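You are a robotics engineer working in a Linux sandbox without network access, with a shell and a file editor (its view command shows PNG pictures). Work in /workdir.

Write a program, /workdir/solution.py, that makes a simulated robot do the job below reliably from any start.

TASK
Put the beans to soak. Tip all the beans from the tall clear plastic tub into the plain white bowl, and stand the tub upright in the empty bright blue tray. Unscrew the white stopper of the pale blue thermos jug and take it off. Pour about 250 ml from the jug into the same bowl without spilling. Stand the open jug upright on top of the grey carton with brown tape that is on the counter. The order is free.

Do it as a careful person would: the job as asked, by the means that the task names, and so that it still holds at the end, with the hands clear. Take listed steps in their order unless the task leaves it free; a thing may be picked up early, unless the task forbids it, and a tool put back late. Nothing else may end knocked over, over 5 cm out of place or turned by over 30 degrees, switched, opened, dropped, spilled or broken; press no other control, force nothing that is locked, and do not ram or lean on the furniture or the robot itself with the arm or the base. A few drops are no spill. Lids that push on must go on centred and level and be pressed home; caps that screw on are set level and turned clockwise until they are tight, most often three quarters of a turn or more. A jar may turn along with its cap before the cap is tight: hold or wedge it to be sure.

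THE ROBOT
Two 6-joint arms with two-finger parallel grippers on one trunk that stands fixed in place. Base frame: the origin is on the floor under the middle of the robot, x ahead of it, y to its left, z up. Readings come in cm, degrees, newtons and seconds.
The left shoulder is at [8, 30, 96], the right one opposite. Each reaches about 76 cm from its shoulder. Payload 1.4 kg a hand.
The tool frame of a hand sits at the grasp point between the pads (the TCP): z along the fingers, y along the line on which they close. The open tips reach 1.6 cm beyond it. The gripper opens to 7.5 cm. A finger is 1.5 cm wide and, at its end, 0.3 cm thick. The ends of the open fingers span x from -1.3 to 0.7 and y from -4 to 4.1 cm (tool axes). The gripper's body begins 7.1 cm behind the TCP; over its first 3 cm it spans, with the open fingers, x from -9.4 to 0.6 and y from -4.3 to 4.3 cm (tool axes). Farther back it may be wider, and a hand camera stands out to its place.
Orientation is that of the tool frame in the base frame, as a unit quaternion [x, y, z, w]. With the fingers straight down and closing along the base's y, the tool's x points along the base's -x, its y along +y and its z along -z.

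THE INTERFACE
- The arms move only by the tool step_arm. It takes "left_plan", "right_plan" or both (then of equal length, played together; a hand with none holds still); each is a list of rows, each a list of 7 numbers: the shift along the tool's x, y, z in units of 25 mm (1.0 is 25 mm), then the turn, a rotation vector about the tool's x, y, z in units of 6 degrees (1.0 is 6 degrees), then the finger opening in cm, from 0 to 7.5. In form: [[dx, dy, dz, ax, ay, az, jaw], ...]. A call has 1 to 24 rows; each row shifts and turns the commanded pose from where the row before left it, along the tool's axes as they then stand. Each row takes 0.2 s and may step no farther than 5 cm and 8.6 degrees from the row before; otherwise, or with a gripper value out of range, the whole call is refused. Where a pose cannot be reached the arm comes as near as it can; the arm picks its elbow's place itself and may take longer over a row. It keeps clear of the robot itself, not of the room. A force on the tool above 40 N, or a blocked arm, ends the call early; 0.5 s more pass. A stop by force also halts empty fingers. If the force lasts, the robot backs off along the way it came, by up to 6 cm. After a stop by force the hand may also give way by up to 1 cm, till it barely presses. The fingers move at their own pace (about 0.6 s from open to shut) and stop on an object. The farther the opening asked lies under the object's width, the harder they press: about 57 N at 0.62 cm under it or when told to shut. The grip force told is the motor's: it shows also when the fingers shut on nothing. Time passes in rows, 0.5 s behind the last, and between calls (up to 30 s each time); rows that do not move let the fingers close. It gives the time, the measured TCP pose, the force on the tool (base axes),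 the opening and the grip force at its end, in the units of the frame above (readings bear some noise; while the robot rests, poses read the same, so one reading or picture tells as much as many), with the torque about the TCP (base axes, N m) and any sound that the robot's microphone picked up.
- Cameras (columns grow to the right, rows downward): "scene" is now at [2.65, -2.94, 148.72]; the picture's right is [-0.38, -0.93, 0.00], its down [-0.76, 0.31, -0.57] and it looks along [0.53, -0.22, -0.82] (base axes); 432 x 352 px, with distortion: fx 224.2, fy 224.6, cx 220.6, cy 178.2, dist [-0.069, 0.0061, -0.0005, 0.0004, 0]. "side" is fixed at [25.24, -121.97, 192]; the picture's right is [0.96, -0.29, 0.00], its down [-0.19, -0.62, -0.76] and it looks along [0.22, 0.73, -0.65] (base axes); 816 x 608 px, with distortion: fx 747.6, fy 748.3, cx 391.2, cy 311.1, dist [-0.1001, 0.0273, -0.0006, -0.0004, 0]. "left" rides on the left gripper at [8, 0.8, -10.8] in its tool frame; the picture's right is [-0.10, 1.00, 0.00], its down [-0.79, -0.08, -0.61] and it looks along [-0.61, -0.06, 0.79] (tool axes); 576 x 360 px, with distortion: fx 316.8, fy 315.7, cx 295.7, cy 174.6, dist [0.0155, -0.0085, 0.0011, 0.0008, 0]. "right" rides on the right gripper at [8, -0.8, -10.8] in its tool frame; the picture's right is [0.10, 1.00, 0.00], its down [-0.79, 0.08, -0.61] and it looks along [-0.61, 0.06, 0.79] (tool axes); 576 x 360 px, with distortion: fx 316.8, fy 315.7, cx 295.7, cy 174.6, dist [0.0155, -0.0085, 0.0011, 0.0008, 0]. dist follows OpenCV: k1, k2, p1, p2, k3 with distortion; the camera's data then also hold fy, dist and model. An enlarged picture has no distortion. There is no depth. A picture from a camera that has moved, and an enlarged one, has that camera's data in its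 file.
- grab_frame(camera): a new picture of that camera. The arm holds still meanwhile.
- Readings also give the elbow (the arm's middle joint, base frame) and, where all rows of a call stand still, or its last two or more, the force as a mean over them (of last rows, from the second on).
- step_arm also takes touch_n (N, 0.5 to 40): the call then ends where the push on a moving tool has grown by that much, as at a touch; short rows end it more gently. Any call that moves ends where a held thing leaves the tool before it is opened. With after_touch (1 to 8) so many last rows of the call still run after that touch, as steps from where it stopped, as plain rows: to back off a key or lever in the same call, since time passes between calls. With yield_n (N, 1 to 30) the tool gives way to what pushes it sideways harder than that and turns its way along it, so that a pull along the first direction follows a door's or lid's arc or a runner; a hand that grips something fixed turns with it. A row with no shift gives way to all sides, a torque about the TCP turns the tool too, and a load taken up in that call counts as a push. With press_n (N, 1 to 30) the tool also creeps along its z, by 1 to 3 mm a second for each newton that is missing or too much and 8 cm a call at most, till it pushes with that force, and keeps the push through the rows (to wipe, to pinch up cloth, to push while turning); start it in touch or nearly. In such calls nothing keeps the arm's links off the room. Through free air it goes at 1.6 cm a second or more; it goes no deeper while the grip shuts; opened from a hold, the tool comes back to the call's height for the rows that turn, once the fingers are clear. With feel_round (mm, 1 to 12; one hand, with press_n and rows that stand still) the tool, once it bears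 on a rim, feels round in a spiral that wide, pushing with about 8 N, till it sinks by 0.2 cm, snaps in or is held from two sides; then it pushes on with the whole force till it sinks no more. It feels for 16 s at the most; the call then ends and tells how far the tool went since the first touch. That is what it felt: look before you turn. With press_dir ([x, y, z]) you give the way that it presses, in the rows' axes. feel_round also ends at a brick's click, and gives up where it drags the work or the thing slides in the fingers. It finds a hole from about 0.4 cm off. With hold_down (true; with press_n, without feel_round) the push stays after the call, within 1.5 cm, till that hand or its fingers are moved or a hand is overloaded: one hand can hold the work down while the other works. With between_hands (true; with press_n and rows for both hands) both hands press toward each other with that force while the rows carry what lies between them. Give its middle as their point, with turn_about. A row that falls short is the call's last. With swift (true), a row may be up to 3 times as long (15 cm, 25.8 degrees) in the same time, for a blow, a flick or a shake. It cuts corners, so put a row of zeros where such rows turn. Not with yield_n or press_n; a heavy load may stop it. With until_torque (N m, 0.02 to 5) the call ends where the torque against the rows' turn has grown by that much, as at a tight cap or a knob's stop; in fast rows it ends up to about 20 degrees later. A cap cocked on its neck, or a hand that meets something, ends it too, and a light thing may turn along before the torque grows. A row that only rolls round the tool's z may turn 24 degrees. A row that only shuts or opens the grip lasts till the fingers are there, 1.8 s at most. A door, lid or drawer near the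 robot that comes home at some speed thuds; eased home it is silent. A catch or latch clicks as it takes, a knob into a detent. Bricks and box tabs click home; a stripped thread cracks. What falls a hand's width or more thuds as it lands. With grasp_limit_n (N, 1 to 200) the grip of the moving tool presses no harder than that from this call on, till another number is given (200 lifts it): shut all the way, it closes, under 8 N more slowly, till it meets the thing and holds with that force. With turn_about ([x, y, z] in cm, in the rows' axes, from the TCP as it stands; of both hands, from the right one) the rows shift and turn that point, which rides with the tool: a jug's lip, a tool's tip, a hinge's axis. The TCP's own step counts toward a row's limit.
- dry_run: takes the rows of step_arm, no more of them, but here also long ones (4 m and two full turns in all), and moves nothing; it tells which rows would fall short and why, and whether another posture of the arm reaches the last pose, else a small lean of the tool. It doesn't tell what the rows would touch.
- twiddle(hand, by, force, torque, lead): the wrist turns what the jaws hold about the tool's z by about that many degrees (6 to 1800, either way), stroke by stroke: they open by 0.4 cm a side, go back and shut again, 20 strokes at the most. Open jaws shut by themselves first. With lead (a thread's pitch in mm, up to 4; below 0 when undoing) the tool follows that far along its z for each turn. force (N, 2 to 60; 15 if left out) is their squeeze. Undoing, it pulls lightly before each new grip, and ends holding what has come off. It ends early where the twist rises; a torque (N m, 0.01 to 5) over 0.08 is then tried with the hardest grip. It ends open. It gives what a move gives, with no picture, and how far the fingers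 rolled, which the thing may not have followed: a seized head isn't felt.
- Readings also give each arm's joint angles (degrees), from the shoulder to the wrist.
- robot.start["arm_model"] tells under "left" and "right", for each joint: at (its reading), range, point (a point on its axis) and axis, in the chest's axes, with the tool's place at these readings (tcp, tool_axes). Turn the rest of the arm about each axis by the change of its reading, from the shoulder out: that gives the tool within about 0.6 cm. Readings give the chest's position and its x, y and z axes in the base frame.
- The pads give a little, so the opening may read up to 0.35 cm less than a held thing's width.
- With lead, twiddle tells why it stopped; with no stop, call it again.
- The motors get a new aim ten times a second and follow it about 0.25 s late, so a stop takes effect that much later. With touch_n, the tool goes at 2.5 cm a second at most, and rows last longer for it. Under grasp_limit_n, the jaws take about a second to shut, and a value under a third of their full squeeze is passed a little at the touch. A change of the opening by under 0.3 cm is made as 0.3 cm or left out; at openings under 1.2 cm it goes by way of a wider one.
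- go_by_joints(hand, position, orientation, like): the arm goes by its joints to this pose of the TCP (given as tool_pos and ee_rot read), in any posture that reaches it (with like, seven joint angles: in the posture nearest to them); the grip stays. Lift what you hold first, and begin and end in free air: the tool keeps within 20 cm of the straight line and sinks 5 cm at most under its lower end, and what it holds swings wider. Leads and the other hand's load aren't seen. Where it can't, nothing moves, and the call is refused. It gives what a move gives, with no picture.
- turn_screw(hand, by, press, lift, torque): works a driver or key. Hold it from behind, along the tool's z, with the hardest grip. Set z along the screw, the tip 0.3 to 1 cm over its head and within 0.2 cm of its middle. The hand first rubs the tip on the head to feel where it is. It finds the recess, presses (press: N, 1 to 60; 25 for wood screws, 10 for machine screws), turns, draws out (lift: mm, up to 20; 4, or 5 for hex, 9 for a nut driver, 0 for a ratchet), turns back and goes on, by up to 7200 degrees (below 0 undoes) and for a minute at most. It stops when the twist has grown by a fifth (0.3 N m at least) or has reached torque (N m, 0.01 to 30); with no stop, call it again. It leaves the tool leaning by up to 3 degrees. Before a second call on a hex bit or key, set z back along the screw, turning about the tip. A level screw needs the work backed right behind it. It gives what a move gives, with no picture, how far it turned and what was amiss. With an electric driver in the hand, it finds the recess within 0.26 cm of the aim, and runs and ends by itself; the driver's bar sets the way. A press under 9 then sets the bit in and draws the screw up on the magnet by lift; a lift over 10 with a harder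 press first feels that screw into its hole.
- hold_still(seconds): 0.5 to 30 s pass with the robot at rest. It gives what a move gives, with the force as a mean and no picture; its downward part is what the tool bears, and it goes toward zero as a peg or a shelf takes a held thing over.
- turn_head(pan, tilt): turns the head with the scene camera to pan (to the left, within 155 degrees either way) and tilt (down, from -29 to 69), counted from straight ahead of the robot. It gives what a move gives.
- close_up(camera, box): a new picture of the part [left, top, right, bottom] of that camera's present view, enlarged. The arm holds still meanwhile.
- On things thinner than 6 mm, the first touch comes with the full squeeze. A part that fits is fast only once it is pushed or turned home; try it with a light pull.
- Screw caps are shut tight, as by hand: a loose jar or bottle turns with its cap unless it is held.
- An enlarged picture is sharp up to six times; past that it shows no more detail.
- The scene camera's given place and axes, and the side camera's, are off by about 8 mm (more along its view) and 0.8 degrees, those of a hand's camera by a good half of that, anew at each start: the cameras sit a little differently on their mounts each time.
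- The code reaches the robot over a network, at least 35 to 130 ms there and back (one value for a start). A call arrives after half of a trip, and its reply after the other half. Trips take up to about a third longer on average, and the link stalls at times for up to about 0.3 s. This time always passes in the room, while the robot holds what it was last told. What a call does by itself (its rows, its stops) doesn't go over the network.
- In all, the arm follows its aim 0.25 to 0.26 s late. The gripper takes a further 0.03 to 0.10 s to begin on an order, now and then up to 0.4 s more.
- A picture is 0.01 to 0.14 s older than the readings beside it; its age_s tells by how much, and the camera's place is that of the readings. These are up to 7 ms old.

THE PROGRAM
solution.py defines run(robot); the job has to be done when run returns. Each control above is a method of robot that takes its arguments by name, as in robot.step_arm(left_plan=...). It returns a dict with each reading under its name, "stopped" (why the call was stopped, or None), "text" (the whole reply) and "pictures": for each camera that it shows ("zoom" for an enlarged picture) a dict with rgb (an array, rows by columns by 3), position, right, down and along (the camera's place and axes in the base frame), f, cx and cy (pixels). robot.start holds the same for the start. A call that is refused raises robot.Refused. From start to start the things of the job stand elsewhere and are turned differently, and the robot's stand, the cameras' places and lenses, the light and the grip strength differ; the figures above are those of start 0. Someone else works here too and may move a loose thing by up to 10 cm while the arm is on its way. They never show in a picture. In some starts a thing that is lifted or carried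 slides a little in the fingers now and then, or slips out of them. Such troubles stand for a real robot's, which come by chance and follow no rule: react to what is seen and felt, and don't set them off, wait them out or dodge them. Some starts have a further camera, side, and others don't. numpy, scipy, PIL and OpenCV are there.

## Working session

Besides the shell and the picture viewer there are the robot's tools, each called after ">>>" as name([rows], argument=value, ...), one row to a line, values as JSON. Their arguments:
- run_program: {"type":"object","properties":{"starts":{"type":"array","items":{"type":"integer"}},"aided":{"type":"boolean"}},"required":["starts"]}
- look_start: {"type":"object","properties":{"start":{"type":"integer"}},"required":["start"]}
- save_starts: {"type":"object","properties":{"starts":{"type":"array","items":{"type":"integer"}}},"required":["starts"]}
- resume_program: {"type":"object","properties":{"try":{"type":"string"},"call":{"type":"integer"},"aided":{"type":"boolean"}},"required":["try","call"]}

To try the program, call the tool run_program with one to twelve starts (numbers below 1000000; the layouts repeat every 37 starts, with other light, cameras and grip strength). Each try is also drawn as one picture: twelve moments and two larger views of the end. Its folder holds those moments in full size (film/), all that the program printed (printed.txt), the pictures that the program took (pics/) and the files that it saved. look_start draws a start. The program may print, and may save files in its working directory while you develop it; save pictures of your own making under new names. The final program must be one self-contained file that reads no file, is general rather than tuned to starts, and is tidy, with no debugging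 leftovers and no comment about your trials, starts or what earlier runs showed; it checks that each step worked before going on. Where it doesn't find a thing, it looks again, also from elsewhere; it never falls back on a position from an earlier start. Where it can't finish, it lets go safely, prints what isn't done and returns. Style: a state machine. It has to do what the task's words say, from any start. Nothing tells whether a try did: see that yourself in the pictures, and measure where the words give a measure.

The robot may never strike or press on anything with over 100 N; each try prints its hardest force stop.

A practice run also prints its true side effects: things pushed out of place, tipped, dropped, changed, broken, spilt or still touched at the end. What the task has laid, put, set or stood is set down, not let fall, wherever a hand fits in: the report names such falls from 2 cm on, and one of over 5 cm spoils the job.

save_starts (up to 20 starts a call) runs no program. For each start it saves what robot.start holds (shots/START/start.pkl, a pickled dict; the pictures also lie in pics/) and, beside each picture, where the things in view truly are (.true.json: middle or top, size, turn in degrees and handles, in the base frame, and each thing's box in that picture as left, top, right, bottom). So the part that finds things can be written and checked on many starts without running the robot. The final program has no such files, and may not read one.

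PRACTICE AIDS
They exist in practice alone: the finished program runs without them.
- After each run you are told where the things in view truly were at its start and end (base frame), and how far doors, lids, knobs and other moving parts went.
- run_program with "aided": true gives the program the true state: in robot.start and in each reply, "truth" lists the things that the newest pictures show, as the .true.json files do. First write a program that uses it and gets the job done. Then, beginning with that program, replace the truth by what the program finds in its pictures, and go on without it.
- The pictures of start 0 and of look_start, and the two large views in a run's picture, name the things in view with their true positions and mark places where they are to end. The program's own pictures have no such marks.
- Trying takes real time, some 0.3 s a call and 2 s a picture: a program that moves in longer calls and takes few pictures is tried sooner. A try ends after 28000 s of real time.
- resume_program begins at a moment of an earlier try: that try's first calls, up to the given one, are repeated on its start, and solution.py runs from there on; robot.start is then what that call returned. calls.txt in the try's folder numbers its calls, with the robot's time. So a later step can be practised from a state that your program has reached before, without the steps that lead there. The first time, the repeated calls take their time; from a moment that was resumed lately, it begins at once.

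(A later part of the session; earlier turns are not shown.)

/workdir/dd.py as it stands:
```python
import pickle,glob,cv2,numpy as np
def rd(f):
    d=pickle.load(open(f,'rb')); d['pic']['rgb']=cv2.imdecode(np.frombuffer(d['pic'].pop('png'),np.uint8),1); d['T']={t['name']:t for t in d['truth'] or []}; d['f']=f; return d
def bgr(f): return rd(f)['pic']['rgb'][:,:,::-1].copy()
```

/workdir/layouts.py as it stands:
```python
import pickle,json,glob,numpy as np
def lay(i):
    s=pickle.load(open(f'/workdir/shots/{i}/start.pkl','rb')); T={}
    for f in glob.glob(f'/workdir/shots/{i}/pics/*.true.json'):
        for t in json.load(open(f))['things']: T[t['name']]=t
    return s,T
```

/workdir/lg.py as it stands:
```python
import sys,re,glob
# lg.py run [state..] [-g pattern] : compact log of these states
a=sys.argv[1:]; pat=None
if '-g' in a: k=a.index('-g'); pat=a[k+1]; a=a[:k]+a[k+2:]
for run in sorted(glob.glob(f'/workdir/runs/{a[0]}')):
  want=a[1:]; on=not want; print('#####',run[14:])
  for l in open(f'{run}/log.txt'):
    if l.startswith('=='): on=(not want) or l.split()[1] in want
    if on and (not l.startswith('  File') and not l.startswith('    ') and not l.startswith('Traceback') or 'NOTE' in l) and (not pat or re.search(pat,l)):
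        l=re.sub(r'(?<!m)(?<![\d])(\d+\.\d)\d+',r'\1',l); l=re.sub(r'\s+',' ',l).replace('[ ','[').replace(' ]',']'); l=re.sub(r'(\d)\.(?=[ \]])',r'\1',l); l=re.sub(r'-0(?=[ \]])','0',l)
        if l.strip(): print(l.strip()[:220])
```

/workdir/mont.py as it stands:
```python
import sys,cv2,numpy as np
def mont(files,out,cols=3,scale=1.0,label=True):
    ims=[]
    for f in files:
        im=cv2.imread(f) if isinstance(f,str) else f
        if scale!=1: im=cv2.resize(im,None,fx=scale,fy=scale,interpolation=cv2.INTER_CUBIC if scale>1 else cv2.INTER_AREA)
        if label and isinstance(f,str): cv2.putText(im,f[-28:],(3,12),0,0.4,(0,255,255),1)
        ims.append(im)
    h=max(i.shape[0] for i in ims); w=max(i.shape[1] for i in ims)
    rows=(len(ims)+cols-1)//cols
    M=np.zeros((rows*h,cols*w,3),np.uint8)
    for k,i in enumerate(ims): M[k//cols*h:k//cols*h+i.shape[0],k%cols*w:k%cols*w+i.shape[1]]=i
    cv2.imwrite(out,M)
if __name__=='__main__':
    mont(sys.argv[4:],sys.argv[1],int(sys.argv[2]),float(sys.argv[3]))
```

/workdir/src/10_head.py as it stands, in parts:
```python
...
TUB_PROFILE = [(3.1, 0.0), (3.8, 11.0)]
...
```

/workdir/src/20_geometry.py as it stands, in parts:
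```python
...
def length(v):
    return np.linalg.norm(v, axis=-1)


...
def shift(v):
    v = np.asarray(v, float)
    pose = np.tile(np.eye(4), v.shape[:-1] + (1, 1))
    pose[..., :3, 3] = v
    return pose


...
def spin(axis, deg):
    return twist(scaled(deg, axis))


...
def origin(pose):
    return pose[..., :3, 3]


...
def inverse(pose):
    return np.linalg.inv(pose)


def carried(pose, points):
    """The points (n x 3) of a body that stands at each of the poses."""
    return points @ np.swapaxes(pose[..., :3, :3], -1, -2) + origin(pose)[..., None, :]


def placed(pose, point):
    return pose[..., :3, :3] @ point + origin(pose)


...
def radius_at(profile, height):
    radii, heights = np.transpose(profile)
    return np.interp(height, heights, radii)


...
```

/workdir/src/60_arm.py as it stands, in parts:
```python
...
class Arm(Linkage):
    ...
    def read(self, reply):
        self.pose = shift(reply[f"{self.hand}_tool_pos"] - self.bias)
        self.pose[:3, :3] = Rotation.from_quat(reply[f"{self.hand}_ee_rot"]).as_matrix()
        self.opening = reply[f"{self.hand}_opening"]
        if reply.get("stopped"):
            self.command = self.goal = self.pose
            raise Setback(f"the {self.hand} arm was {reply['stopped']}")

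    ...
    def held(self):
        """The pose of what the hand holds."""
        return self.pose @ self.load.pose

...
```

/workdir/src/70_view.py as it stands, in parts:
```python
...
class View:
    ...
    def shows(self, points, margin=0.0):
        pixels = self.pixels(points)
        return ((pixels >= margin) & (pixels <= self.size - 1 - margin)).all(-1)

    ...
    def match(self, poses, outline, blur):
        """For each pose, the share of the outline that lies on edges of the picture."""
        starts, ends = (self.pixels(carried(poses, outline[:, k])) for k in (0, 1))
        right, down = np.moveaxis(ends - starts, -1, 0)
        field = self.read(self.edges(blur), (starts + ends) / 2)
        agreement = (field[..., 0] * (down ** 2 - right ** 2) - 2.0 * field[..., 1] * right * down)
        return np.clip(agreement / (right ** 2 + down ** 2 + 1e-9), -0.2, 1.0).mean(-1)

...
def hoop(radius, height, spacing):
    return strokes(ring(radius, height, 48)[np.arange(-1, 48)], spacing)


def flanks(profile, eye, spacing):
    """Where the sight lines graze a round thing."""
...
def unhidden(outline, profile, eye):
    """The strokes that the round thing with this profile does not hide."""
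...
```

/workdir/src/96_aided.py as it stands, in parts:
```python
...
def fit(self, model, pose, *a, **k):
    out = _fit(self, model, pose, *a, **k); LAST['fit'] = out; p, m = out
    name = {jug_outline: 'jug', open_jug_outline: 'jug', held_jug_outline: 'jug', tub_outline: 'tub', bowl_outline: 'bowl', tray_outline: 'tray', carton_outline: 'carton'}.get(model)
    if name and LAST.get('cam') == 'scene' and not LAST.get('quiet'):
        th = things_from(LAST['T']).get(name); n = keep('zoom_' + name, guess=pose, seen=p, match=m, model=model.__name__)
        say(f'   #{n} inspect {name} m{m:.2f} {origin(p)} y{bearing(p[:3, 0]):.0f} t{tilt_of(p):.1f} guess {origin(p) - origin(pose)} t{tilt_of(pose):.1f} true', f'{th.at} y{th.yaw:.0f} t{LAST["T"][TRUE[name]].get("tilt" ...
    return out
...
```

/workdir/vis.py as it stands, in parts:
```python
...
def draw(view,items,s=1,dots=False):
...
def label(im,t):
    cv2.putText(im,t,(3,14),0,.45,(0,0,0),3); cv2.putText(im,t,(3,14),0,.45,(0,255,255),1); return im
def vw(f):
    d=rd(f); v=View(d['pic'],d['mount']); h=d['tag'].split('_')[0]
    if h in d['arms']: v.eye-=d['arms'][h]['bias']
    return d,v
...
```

```bash
cd /workdir; cat > /tmp/b.py <<'E'
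import re,glob,numpy as np
from collections import defaultdict
out=defaultdict(list); first=defaultdict(list)
for run in sorted(glob.glob('/workdir/runs/020_*')):
    L=open(run+'/log.txt').read().split('\n'); s=''; rows=[]; trav=False; seen=set()
    for l in L:
        if l.startswith('=='): s=l.split()[1]; trav=False; seen=set()
        if ' travel ' in l: trav=True
        m=re.match(r'\s+#(\d+) inspect (\w+) m([\d.]+) \[(.*?)\] y(\S+) .* true \[(.*?)\] y(\S+)',l)
        if m: rows.append((int(m[1]),m[2],float(m[3]),np.array(m[4].split(),float),float(m[5]),s,trav))
        m=re.match(r'\s+#(\d+) sight (\w+) m([\d.]+) off \[(.*?)\]',l)
        if m and s not in seen and s in('take_tub','hold_jug','unscrew','turn_jug'): seen.add(s); first[m[2]].append((round(float(np.linalg.norm(np.array(m[4].split(),float))),1),float(m[3])))
    for i,r in enumerate(rows[:-1]):
        if rows[i+1][0]==r[0]+2 and rows[i+1][1]==r[1] and r[6] and r[5] in ('hold_jug','turn_jug','unscrew','pour_water','place_jug','take_tub','tip_beans','place_tub'):
            g=[rows[i+1]]
            for q in rows[i+2:i+4]:
                if q[0]==g[-1][0]+1 and q[1]==r[1]: g.append(q)
            far=[q[2] for q in g if np.linalg.norm((q[3]-r[3])[:2])>4 or (r[1] in('jug','tray','carton') and abs((q[4]-r[4]+90)%180-90)>12)]
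            if len(out[r[5],r[1]])<14: out[r[5],r[1]].append('%.2f/%.2f'%(r[2],max(far,default=0)))
for k,v in out.items(): print(k,' '.join(v))
for k,v in first.items(): print(k,sorted(v))
E
python /tmp/b.py
```

```text
('turn_jug', 'jug') 0.66/0.61 0.66/0.30 0.49/0.40 0.26/0.32 0.66/0.24 0.68/0.28 0.61/0.25 0.42/0.46
('hold_jug', 'jug') 0.62/0.00 0.70/0.00 0.66/0.00 0.67/0.30 0.75/0.00 0.76/0.26 0.76/0.76 0.77/0.44 0.65/0.23 0.74/0.29 0.68/0.27 0.69/0.00 0.69/0.35 0.64/0.00
('unscrew', 'jug') 0.57/0.58 0.56/0.58 0.61/0.63 0.60/0.26 0.73/0.69 0.22/0.59 0.51/0.28 0.56/0.28 0.57/0.57 0.63/0.62 0.60/0.65 0.54/0.56
('pour_water', 'bowl') 0.96/0.24 0.92/0.34 0.97/0.33 0.97/0.21 0.97/0.20 0.96/0.24 0.96/0.23 0.95/0.26 0.95/0.21 0.95/0.29 0.94/0.00 0.82/0.31 0.96/0.21 0.95/0.27
('place_jug', 'carton') 0.50/0.27 0.69/0.39 0.72/0.43 0.71/0.52 0.55/0.00 0.73/0.41 0.69/0.44 0.73/0.39 0.46/0.34
('take_tub', 'tub') 0.19/0.23 0.32/0.32 0.30/0.25 0.83/0.18 0.93/0.21 0.75/0.29 0.55/0.00 0.20/0.26 0.34/0.18 0.40/0.27 0.28/0.32
('tip_beans', 'bowl') 0.96/0.29 0.71/0.33 0.65/0.38 0.62/0.27 0.96/0.27 0.97/0.25 0.97/0.28 0.96/0.27 0.96/0.00 0.94/0.00 0.95/0.26 0.65/0.33
('place_tub', 'tray') 0.61/0.46 0.56/0.53 0.81/0.63 0.74/0.48 0.73/0.66 0.62/0.65 0.66/0.58 0.69/0.52 0.78/0.68 0.52/0.51 0.34/0.46 0.47/0.42
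knob [(0.8, 0.59), (0.9, 0.61), (1.0, 0.53), (1.0, 0.54), (1.1, 0.53), (1.2, 0.49), (1.4, 0.61), (1.4, 0.64), (1.5, 0.52), (2.0, 0.6), (2.1, 0.62), (2.2, 0.54), (2.3, 0.54), (2.3, 0.64), (2.5, 0.63), (2.6, 0.65), (2.7, 0.64), (2.8, 0.55), (3.1, 0.62), (3.7, 0.53)]
handle [(0.5, 0.55), (0.8, 0.55), (1.0, 0.5), (1.3, 0.5), (1.4, 0.59), (1.7, 0.51), (1.7, 0.54), (1.9, 0.53), (2.0, 0.41), (2.4, 0.55), (2.8, 0.49), (2.8, 0.55), (3.2, 0.53), (4.6, 0.45)]
tub [(0.5, 0.48), (1.0, 0.61), (1.3, 0.61), (1.6, 0.49), (1.6, 0.58), (1.8, 0.56), (1.8, 0.62), (2.1, 0.51), (2.1, 0.58), (2.2, 0.58), (2.5, 0.67), (2.7, 0.52)]
```

```bash
cd /workdir; cat > /tmp/c.py <<'E'
exec(open('/workdir/vis.py').read())
def top_of_tub(eye):
    return np.concatenate([flanks([(radius_at(TUB_PROFILE,5.0),5.0),TUB_PROFILE[-1]], eye, 0.4), hoop(*TUB_PROFILE[-1], 0.5)])
ims=[]
for run in sorted(glob.glob('/workdir/runs/020_*')):
    for tag in ('zoom_bowl','zoom_tray'):
      for f in sorted(glob.glob(run+f'/data/*{tag}*')):
        d=rd(f); A=[a for a in d['arms'].values() if 0<a['weight']<2]
        if not A: continue
        a=A[0]; held=a['pose']@a['load']
        if length((origin(held)-origin(d['guess']))[:2])>16: continue
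        d,v=vw(f); p,m=v.fit(top_of_tub,held,(3.5,3.5,3.5,5,5,0),8*Z)
        off=placed(p,8*Z)-placed(held,8*Z)
        print(run[18:],tag,'m %.2f'%m,off,'bias',a['bias'],'shown',v.shows(placed(held,11*Z)))
        ims.append(label(draw(v,[(p,top_of_tub,(0,0,255)),(held,top_of_tub,(0,255,0))],0.62),'%s %.2f'%(run[18:],m))); break
mont(ims,'/tmp/m.png',6)
E
python /tmp/c.py; python /tmp/a.py 2>&1 | cut -c1-110; python /tmp/c.py >/dev/null
```

```text
start0 zoom_bowl m 0.47 [ 0.55 -1.59 -0.56] bias [ 0.91 -0.46  0.55] shown True
start0 zoom_tray m 0.47 [-4.92  1.46  2.01] bias [ 0.91 -0.46  0.55] shown True
start1 zoom_bowl m 0.53 [ 2.07 -0.94 -2.89] bias [-0.04 -1.89  1.41] shown True
start1 zoom_tray m 0.44 [-2.74 -0.79  0.99] bias [-0.04 -1.89  1.41] shown True
start11 zoom_bowl m 0.49 [-3.4   0.95  0.34] bias [-0.89  0.05  0.68] shown True
start11 zoom_tray m 0.33 [-2.71 -3.29  2.49] bias [-0.89  0.05  0.68] shown True
start14 zoom_bowl m 0.38 [2.73 2.29 1.04] bias [ 1.1   1.82 -0.98] shown True
start14 zoom_tray m 0.44 [ 2.25 -2.72  2.36] bias [ 1.1   1.82 -0.98] shown True
start2 zoom_bowl m 0.48 [ 0.45 -0.96 -0.23] bias [-0.62  1.45 -0.01] shown True
start2 zoom_tray m 0.48 [-3.72 -0.25  1.89] bias [-0.62  1.45 -0.01] shown True
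start21 zoom_bowl m 0.40 [-4.11  2.23 -1.73] bias [-0.78 -1.11  0.22] shown True
start21 zoom_tray m 0.46 [-3.02  2.85 -3.03] bias [-0.78 -1.11  0.22] shown True
start29 zoom_bowl m 0.47 [ 1.35 -2.75 -1.8 ] bias [-1.7  -1.05  1.25] shown True
start29 zoom_tray m 0.51 [-1.57 -0.65  2.18] bias [-1.7  -1.05  1.25] shown True
start3 zoom_bowl m 0.33 [ 1.51  2.61 -3.75] bias [ 0.11 -2.13  1.13] shown True
start4 zoom_bowl m 0.41 [-0.31 -1.73  0.05] bias [-0.13  0.04 -0.18] shown True
start4 zoom_tray m 0.54 [-4.62  0.63  2.83] bias [-0.13  0.04 -0.18] shown True
start5 zoom_bowl m 0.45 [-2.75  0.55 -5.42] bias [ 0.98 -1.73  1.24] shown True
start5 zoom_tray m 0.55 [ 4.11 -2.17  1.29] bias [ 0.98 -1.73  1.24] shown True
start7 zoom_bowl m 0.44 [ 0.87 -2.22 -0.22] bias [-1.02 -0.93  1.66] shown True
start7 zoom_tray m 0.34 [-2.52 -2.86  2.86] bias [-1.02 -0.93  1.66] shown True
start8 zoom_bowl m 0.47 [-2.2   2.44 -0.58] bias [-2.02  0.32  0.8 ] shown True
start8 zoom_tray m 0.44 [ 4.49 -0.56 -0.65] bias [-2.02  0.32  0.8 ] shown True
start0 beans 0.00 m 0.83 0.79 [ 0.81 -0.81 -0.62] [80.2, -25.9, 90.8] [0.43, 0.33, 0.33]
start1 beans 0.01 m 0.77 0.79 [ 3.07 -2.38 -1.13] [82.5, -25.7, 90.8] [0.52, 0.31, 0.33]
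start11 beans 0.00 m 0.88 0.75 [-0.19 -1.54 -0.37] [74.3, -18.4, 90.8] [0.34, 0.55, 0.36]
start14 beans 0.63 m 0.85 0.81 [1.94 0.86 0.04] [78.2, -15.4, 90.8] [0.3, 0.4, 0.83]
start2 beans 0.03 m 0.77 0.81 [ 1.52 -1.95 -0.46] [76.6, -29.7, 90.8] [0.39, 0.33, 0.29]
start21 beans 0.53 m 0.90 0.70 [ 0.6   1.48 -0.54] [79.4, 24.4, 90.8] [0.34, 0.32, 0.34]
start29 beans 0.00 m 0.86 0.84 [ 1.62 -1.63 -0.94] [74.0, -14.7, 90.8] [0.32, 0.24, 0.25]
start4 beans 0.00 m 0.28 0.18 [ 1.36 -1.8   0.48] [14.6, -62.6, 109.9] [0.15, 0.48, 0.32]
start5 beans 0.06 m 0.78 0.74 [ 0.8  -3.47  0.08] [76.9, -28.9, 90.8] [0.3, 0.53, 0.31]
start7 beans 0.63 m 0.87 0.66 [ 0.01 -1.23 -0.8 ] [77.8, -19.1, 90.8] [0.34, 0.44, 0.27]
start8 beans 0.01 m 0.82 0.78 [ 1.62 -1.65 -1.24] [76.2, -33.3, 90.8] [0.41, 0.29, 0.43]
```

View /tmp/m.png

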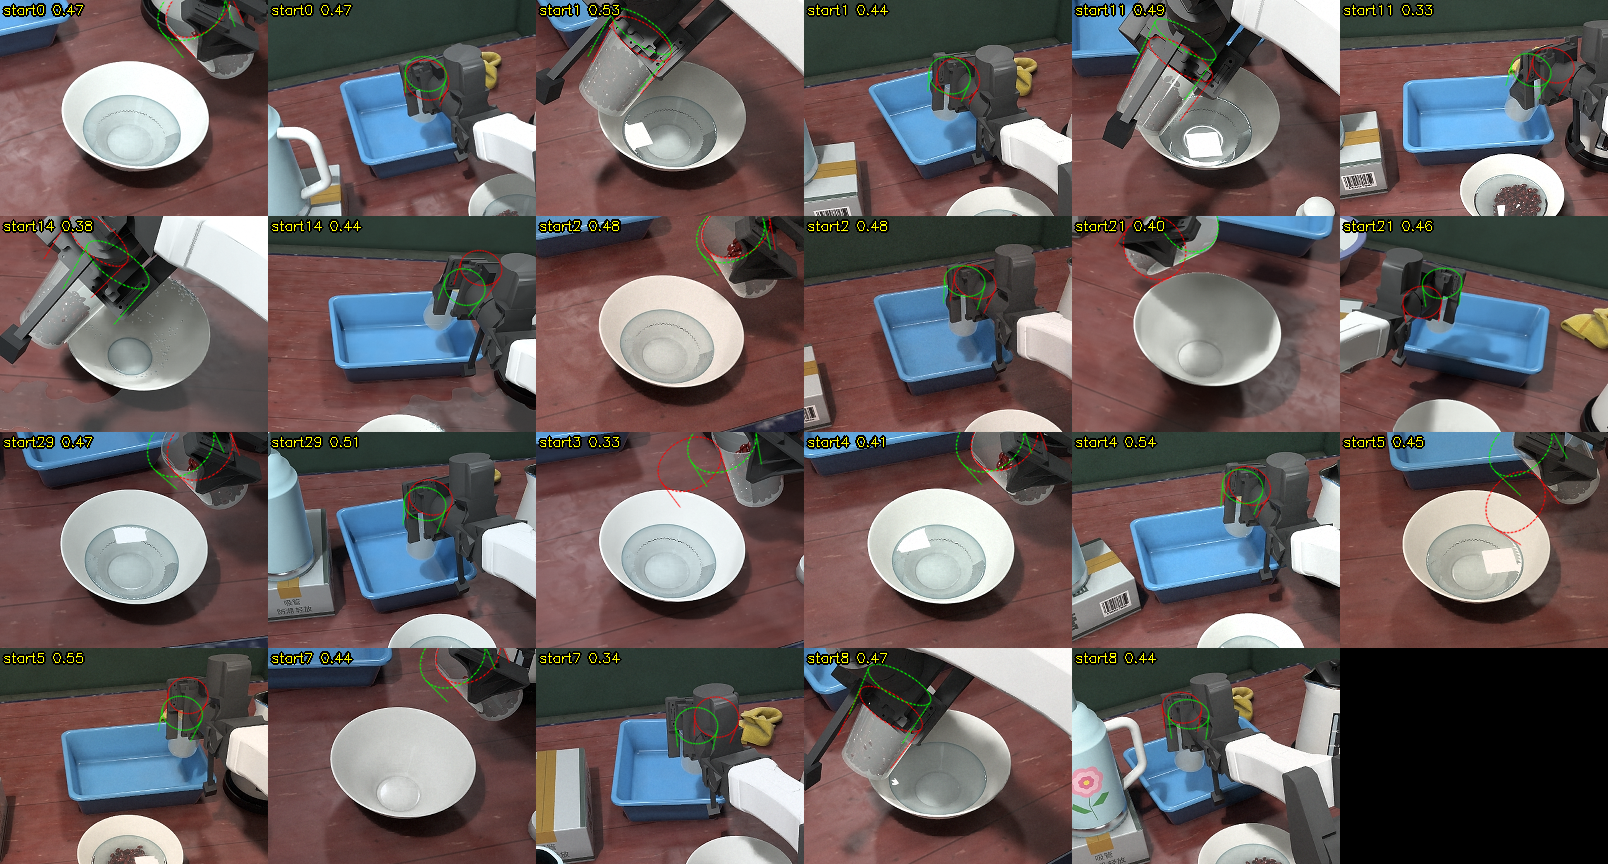

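```bash
cd /workdir; cat > /tmp/c.py <<'E'
exec(open('/workdir/vis.py').read())
def tub_foot_outline(eye):
    low=[TUB_PROFILE[0],(radius_at(TUB_PROFILE,3.5),3.5)]
    return np.concatenate([flanks(low, eye, 0.25), unhidden(hoop(*TUB_PROFILE[0], 0.3), TUB_PROFILE, eye)])
ims=[]
for run in sorted(glob.glob('/workdir/runs/020_*')):
    for tag in ('zoom_bowl','zoom_tray'):
      for f in sorted(glob.glob(run+f'/data/*{tag}*')):
        d=rd(f); A=[a for a in d['arms'].values() if 0<a['weight']<2]
        if not A: continue
        a=A[0]; held=a['pose']@a['load']
        if length((origin(held)-origin(d['guess']))[:2])>16: continue
        d,v=vw(f); foot=origin(held)
        p,m=v.fit(lambda e: carried(spin(Z,0)@held@shift(np.zeros(3))@np.eye(4)@np.eye(4),np.zeros((1,3)))[:0].reshape(0,2,3) if 0 else (carried(shift(-foot)@held,tub_foot_outline(carried(inverse(shift(-foot)@held),e[None])[0]).reshape(-1,3)).reshape(-1,2,3)),shift(foot),(4.,4.,0,4,4,0))
        off=origin(p)-foot
        print(run[18:],tag,'m %.2f'%m,off,'bias',a['bias'])
        ims.append(label(draw(v,[(p@shift(-foot)@held,tub_foot_outline,(0,0,255)),(held,tub_foot_outline,(0,255,0))],0.62),'%s %.2f'%(run[18:],m))); break
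mont(ims,'/tmp/m.png',6)
E
python /tmp/c.py
```

```text
start0 zoom_bowl m 0.65 [ 0.13 -1.49  0.  ] bias [ 0.91 -0.46  0.55]
start0 zoom_tray m 0.54 [-0.69 -0.13  0.  ] bias [ 0.91 -0.46  0.55]
start1 zoom_bowl m 0.91 [ 0.76 -1.46  0.  ] bias [-0.04 -1.89  1.41]
start1 zoom_tray m 0.56 [-0.22 -0.95  0.  ] bias [-0.04 -1.89  1.41]
start11 zoom_bowl m 0.71 [-0.17 -0.22  0.  ] bias [-0.89  0.05  0.68]
start11 zoom_tray m 0.85 [-1.   -0.64  0.  ] bias [-0.89  0.05  0.68]
start14 zoom_bowl m 0.63 [1.5  2.52 0.  ] bias [ 1.1   1.82 -0.98]
start14 zoom_tray m 0.88 [0.83 1.8  0.  ] bias [ 1.1   1.82 -0.98]
start2 zoom_bowl m 0.48 [ 4.8 -0.7  0. ] bias [-0.62  1.45 -0.01]
start2 zoom_tray m 0.67 [-0.86 -0.83  0.  ] bias [-0.62  1.45 -0.01]
start21 zoom_bowl m 0.63 [ 2.52 -1.87  0.  ] bias [-0.78 -1.11  0.22]
start21 zoom_tray m 0.69 [-0.87  0.28  0.  ] bias [-0.78 -1.11  0.22]
start29 zoom_bowl m 0.54 [ 2.55 -0.73  0.  ] bias [-1.7  -1.05  1.25]
start29 zoom_tray m 0.83 [-1.46 -0.69  0.  ] bias [-1.7  -1.05  1.25]
start3 zoom_bowl m 0.82 [ 0.44 -2.71  0.  ] bias [ 0.11 -2.13  1.13]
start4 zoom_bowl m 0.47 [ 2.24 -1.92  0.  ] bias [-0.13  0.04 -0.18]
start4 zoom_tray m 0.59 [-0.21 -0.81  0.  ] bias [-0.13  0.04 -0.18]
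start5 zoom_bowl m 0.79 [ 1.82 -2.9   0.  ] bias [ 0.98 -1.73  1.24]
start5 zoom_tray m 0.67 [ 1.   -3.06  0.  ] bias [ 0.98 -1.73  1.24]
start7 zoom_bowl m 0.58 [ 3.69 -1.23  0.  ] bias [-1.02 -0.93  1.66]
start7 zoom_tray m 0.64 [ 4.65 -1.65  0.  ] bias [-1.02 -0.93  1.66]
start8 zoom_bowl m 0.90 [-0.57 -0.72  0.  ] bias [-2.02  0.32  0.8 ]
start8 zoom_tray m 0.69 [-1.78  0.69  0.  ] bias [-2.02  0.32  0.8 ]
```

View /tmp/m.png

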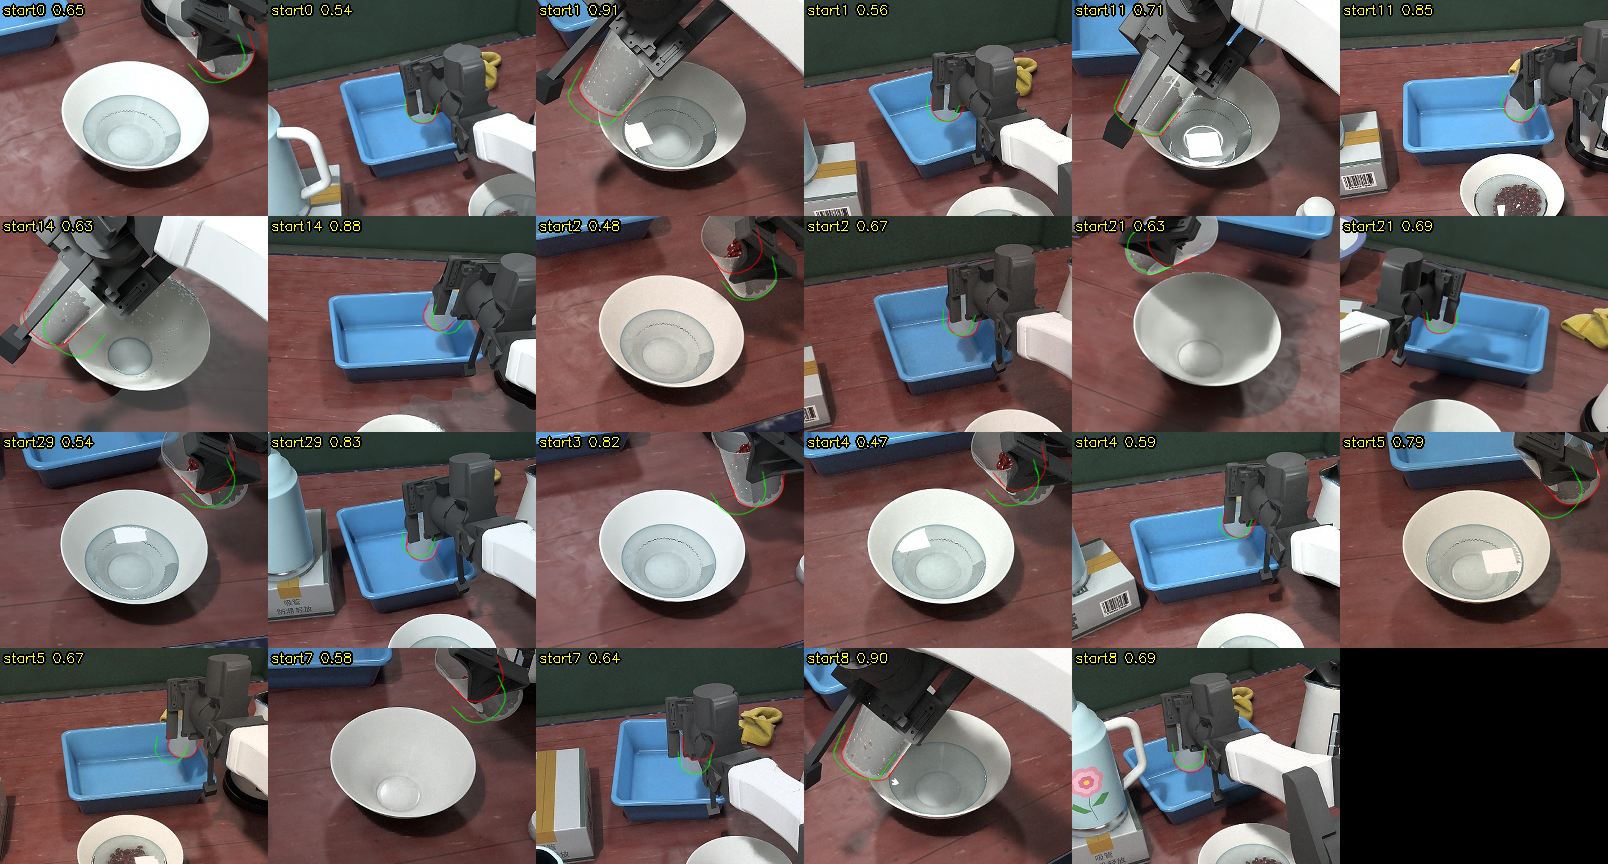

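```bash
cd /workdir; for s in 0 1 2 3 4 5 8 11 29; do echo -n "s$s: "; python lg.py "020_start$s" pour_water -g 'water_in' | tail -n +2 | awk '{printf "%s@%s ", $3, $6}' | sed 's/\/[0-9.]*//g' | cut -c1-420; echo; done; python lg.py '020_start7' unscrew let_go review -g 'inspect jug|standing|SETB' | head -12
```

```text
s0: 5@56.3 5@67.0 5@74.0 5@79.6 5@83.2 5@85.5 5@87.0 5@88.3 5@89.6 5@90.9 28@92.2 70@93.2 113@94.2 154@94.6 201@95.0 236@95.4 280@95.8 296@60.0 

s1: 0@58.7 0@67.0 0@74.0 5@79.6 5@83.2 5@85.5 5@87.0 5@88.3 5@89.6 8@90.9 40@92.2 65@93.2 100@94.2 132@95.2 169@95.6 188@96.0 197@96.4 218@96.8 232@97.2 246@97.6 260@98.0 285@60.0 

s2: 0@56.8 0@67.0 0@74.0 0@79.6 0@83.2 0@85.5 0@87.0 5@88.3 12@89.6 40@90.9 78@91.9 113@92.9 150@93.3 180@93.7 205@94.1 227@94.5 246@94.9 260@95.3 280@60.0 

s3: 6@56.3 6@67.0 6@74.0 6@79.6 0@83.2 0@85.5 0@87.0 0@88.3 6@89.6 23@90.9 49@92.2 83@93.2 113@94.2 154@94.6 180@95.0 201@95.4 223@95.8 241@96.2 260@96.6 285@60.0 

s4: 5@56.2 5@67.0 5@74.0 0@79.6 0@83.2 5@85.5 5@87.0 6@88.3 27@89.6 46@90.6 78@91.6 116@92.6 150@93.0 173@93.4 201@93.8 218@94.2 241@94.6 260@95.0 270@60.0 

s5: 0@58.4 0@67.0 0@74.0 0@79.6 0@83.2 0@85.5 0@87.0 0@88.3 5@89.6 18@90.9 46@92.2 83@93.2 132@94.2 176@94.6 214@95.0 241@95.4 275@95.8 301@60.0 

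s8: 5@55.4 0@67.0 0@74.0 0@79.6 0@83.2 0@85.5 0@87.0 0@88.3 0@89.6 0@90.9 0@92.2 5@93.5 23@94.8 60@96.1 107@97.1 169@98.1 227@98.5 275@98.9 301@60.0 

s11: 0@56.3 0@67.0 0@74.0 0@79.6 0@83.2 0@85.5 0@87.0 0@88.3 0@89.6 0@90.9 34@92.2 55@93.2 83@94.2 119@95.2 154@95.6 180@96.0 205@96.4 223@96.8 236@97.2 260@97.6 290@60.0 

s29: 5@58.5 5@67.0 5@74.0 5@79.6 5@83.2 5@85.5 5@87.0 5@88.3 5@89.6 5@90.9 5@92.2 6@93.5 21@94.8 49@96.1 78@97.1 110@98.1 150@99.1 176@99.5 205@99.9 223@100.3 246@100.7 255@101.1 290@60.0 

##### 020_start7
#44 inspect jug m0.69 [44.1 8.8 85] y-112 t0.9 guess [0.2 0 -0.5] t0.3 true [43.1 8.6 85] y-110 t0
#45 inspect jug m0.26 [56.9 11.5 83.7] y-47 t0.5 guess [0.2 0.1 -0.4] t0.8 true [43.1 8.6 85] y-110 t0
#46 inspect jug m0.25 [46.2 15.3 84.5] y110 t1.4 guess [0.1 -0.1 -0.2] t1.2 true [43.1 8.6 85] y-110 t0
standing jug [44.2 9 85] -112
#60 inspect jug m0.60 [44.3 8.9 84.7] y-113 t1.3 guess [0.1 0 -0.3] t0.0 true [43.1 8.7 85] y-111 t0
#62 inspect jug m0.65 [44.2 8.9 84.9] y-177 t1.4 guess [0.1 0 -0.2] t0.9 true [43.1 8.7 85] y-111 t0
#63 inspect jug m0.59 [44.5 9 84.1] y-114 t2.0 guess [-2.2 -1.1 2.7] t2.3 true [43.1 8.7 85] y-111 t0
standing jug [44.4 9.1 85] -177
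#149 inspect jug m0.74 [44.3 9.5 85.2] y-105 t0.4 guess [-0.2 -0.1 0.3] t0.5 true [43.3 9.3 85] y-103 t0
#150 inspect jug m0.71 [44.6 9.7 84.8] y-105 t0.3 guess [-4.2 -2.2 3.4] t2.7 true [43.3 9.3 85] y-103 t0
#151 inspect jug m0.74 [44.5 9.6 84.7] y-105 t1.4 guess [-0.3 -0.6 2] t2.4 true [43.3 9.3 85] y-103 t0
```

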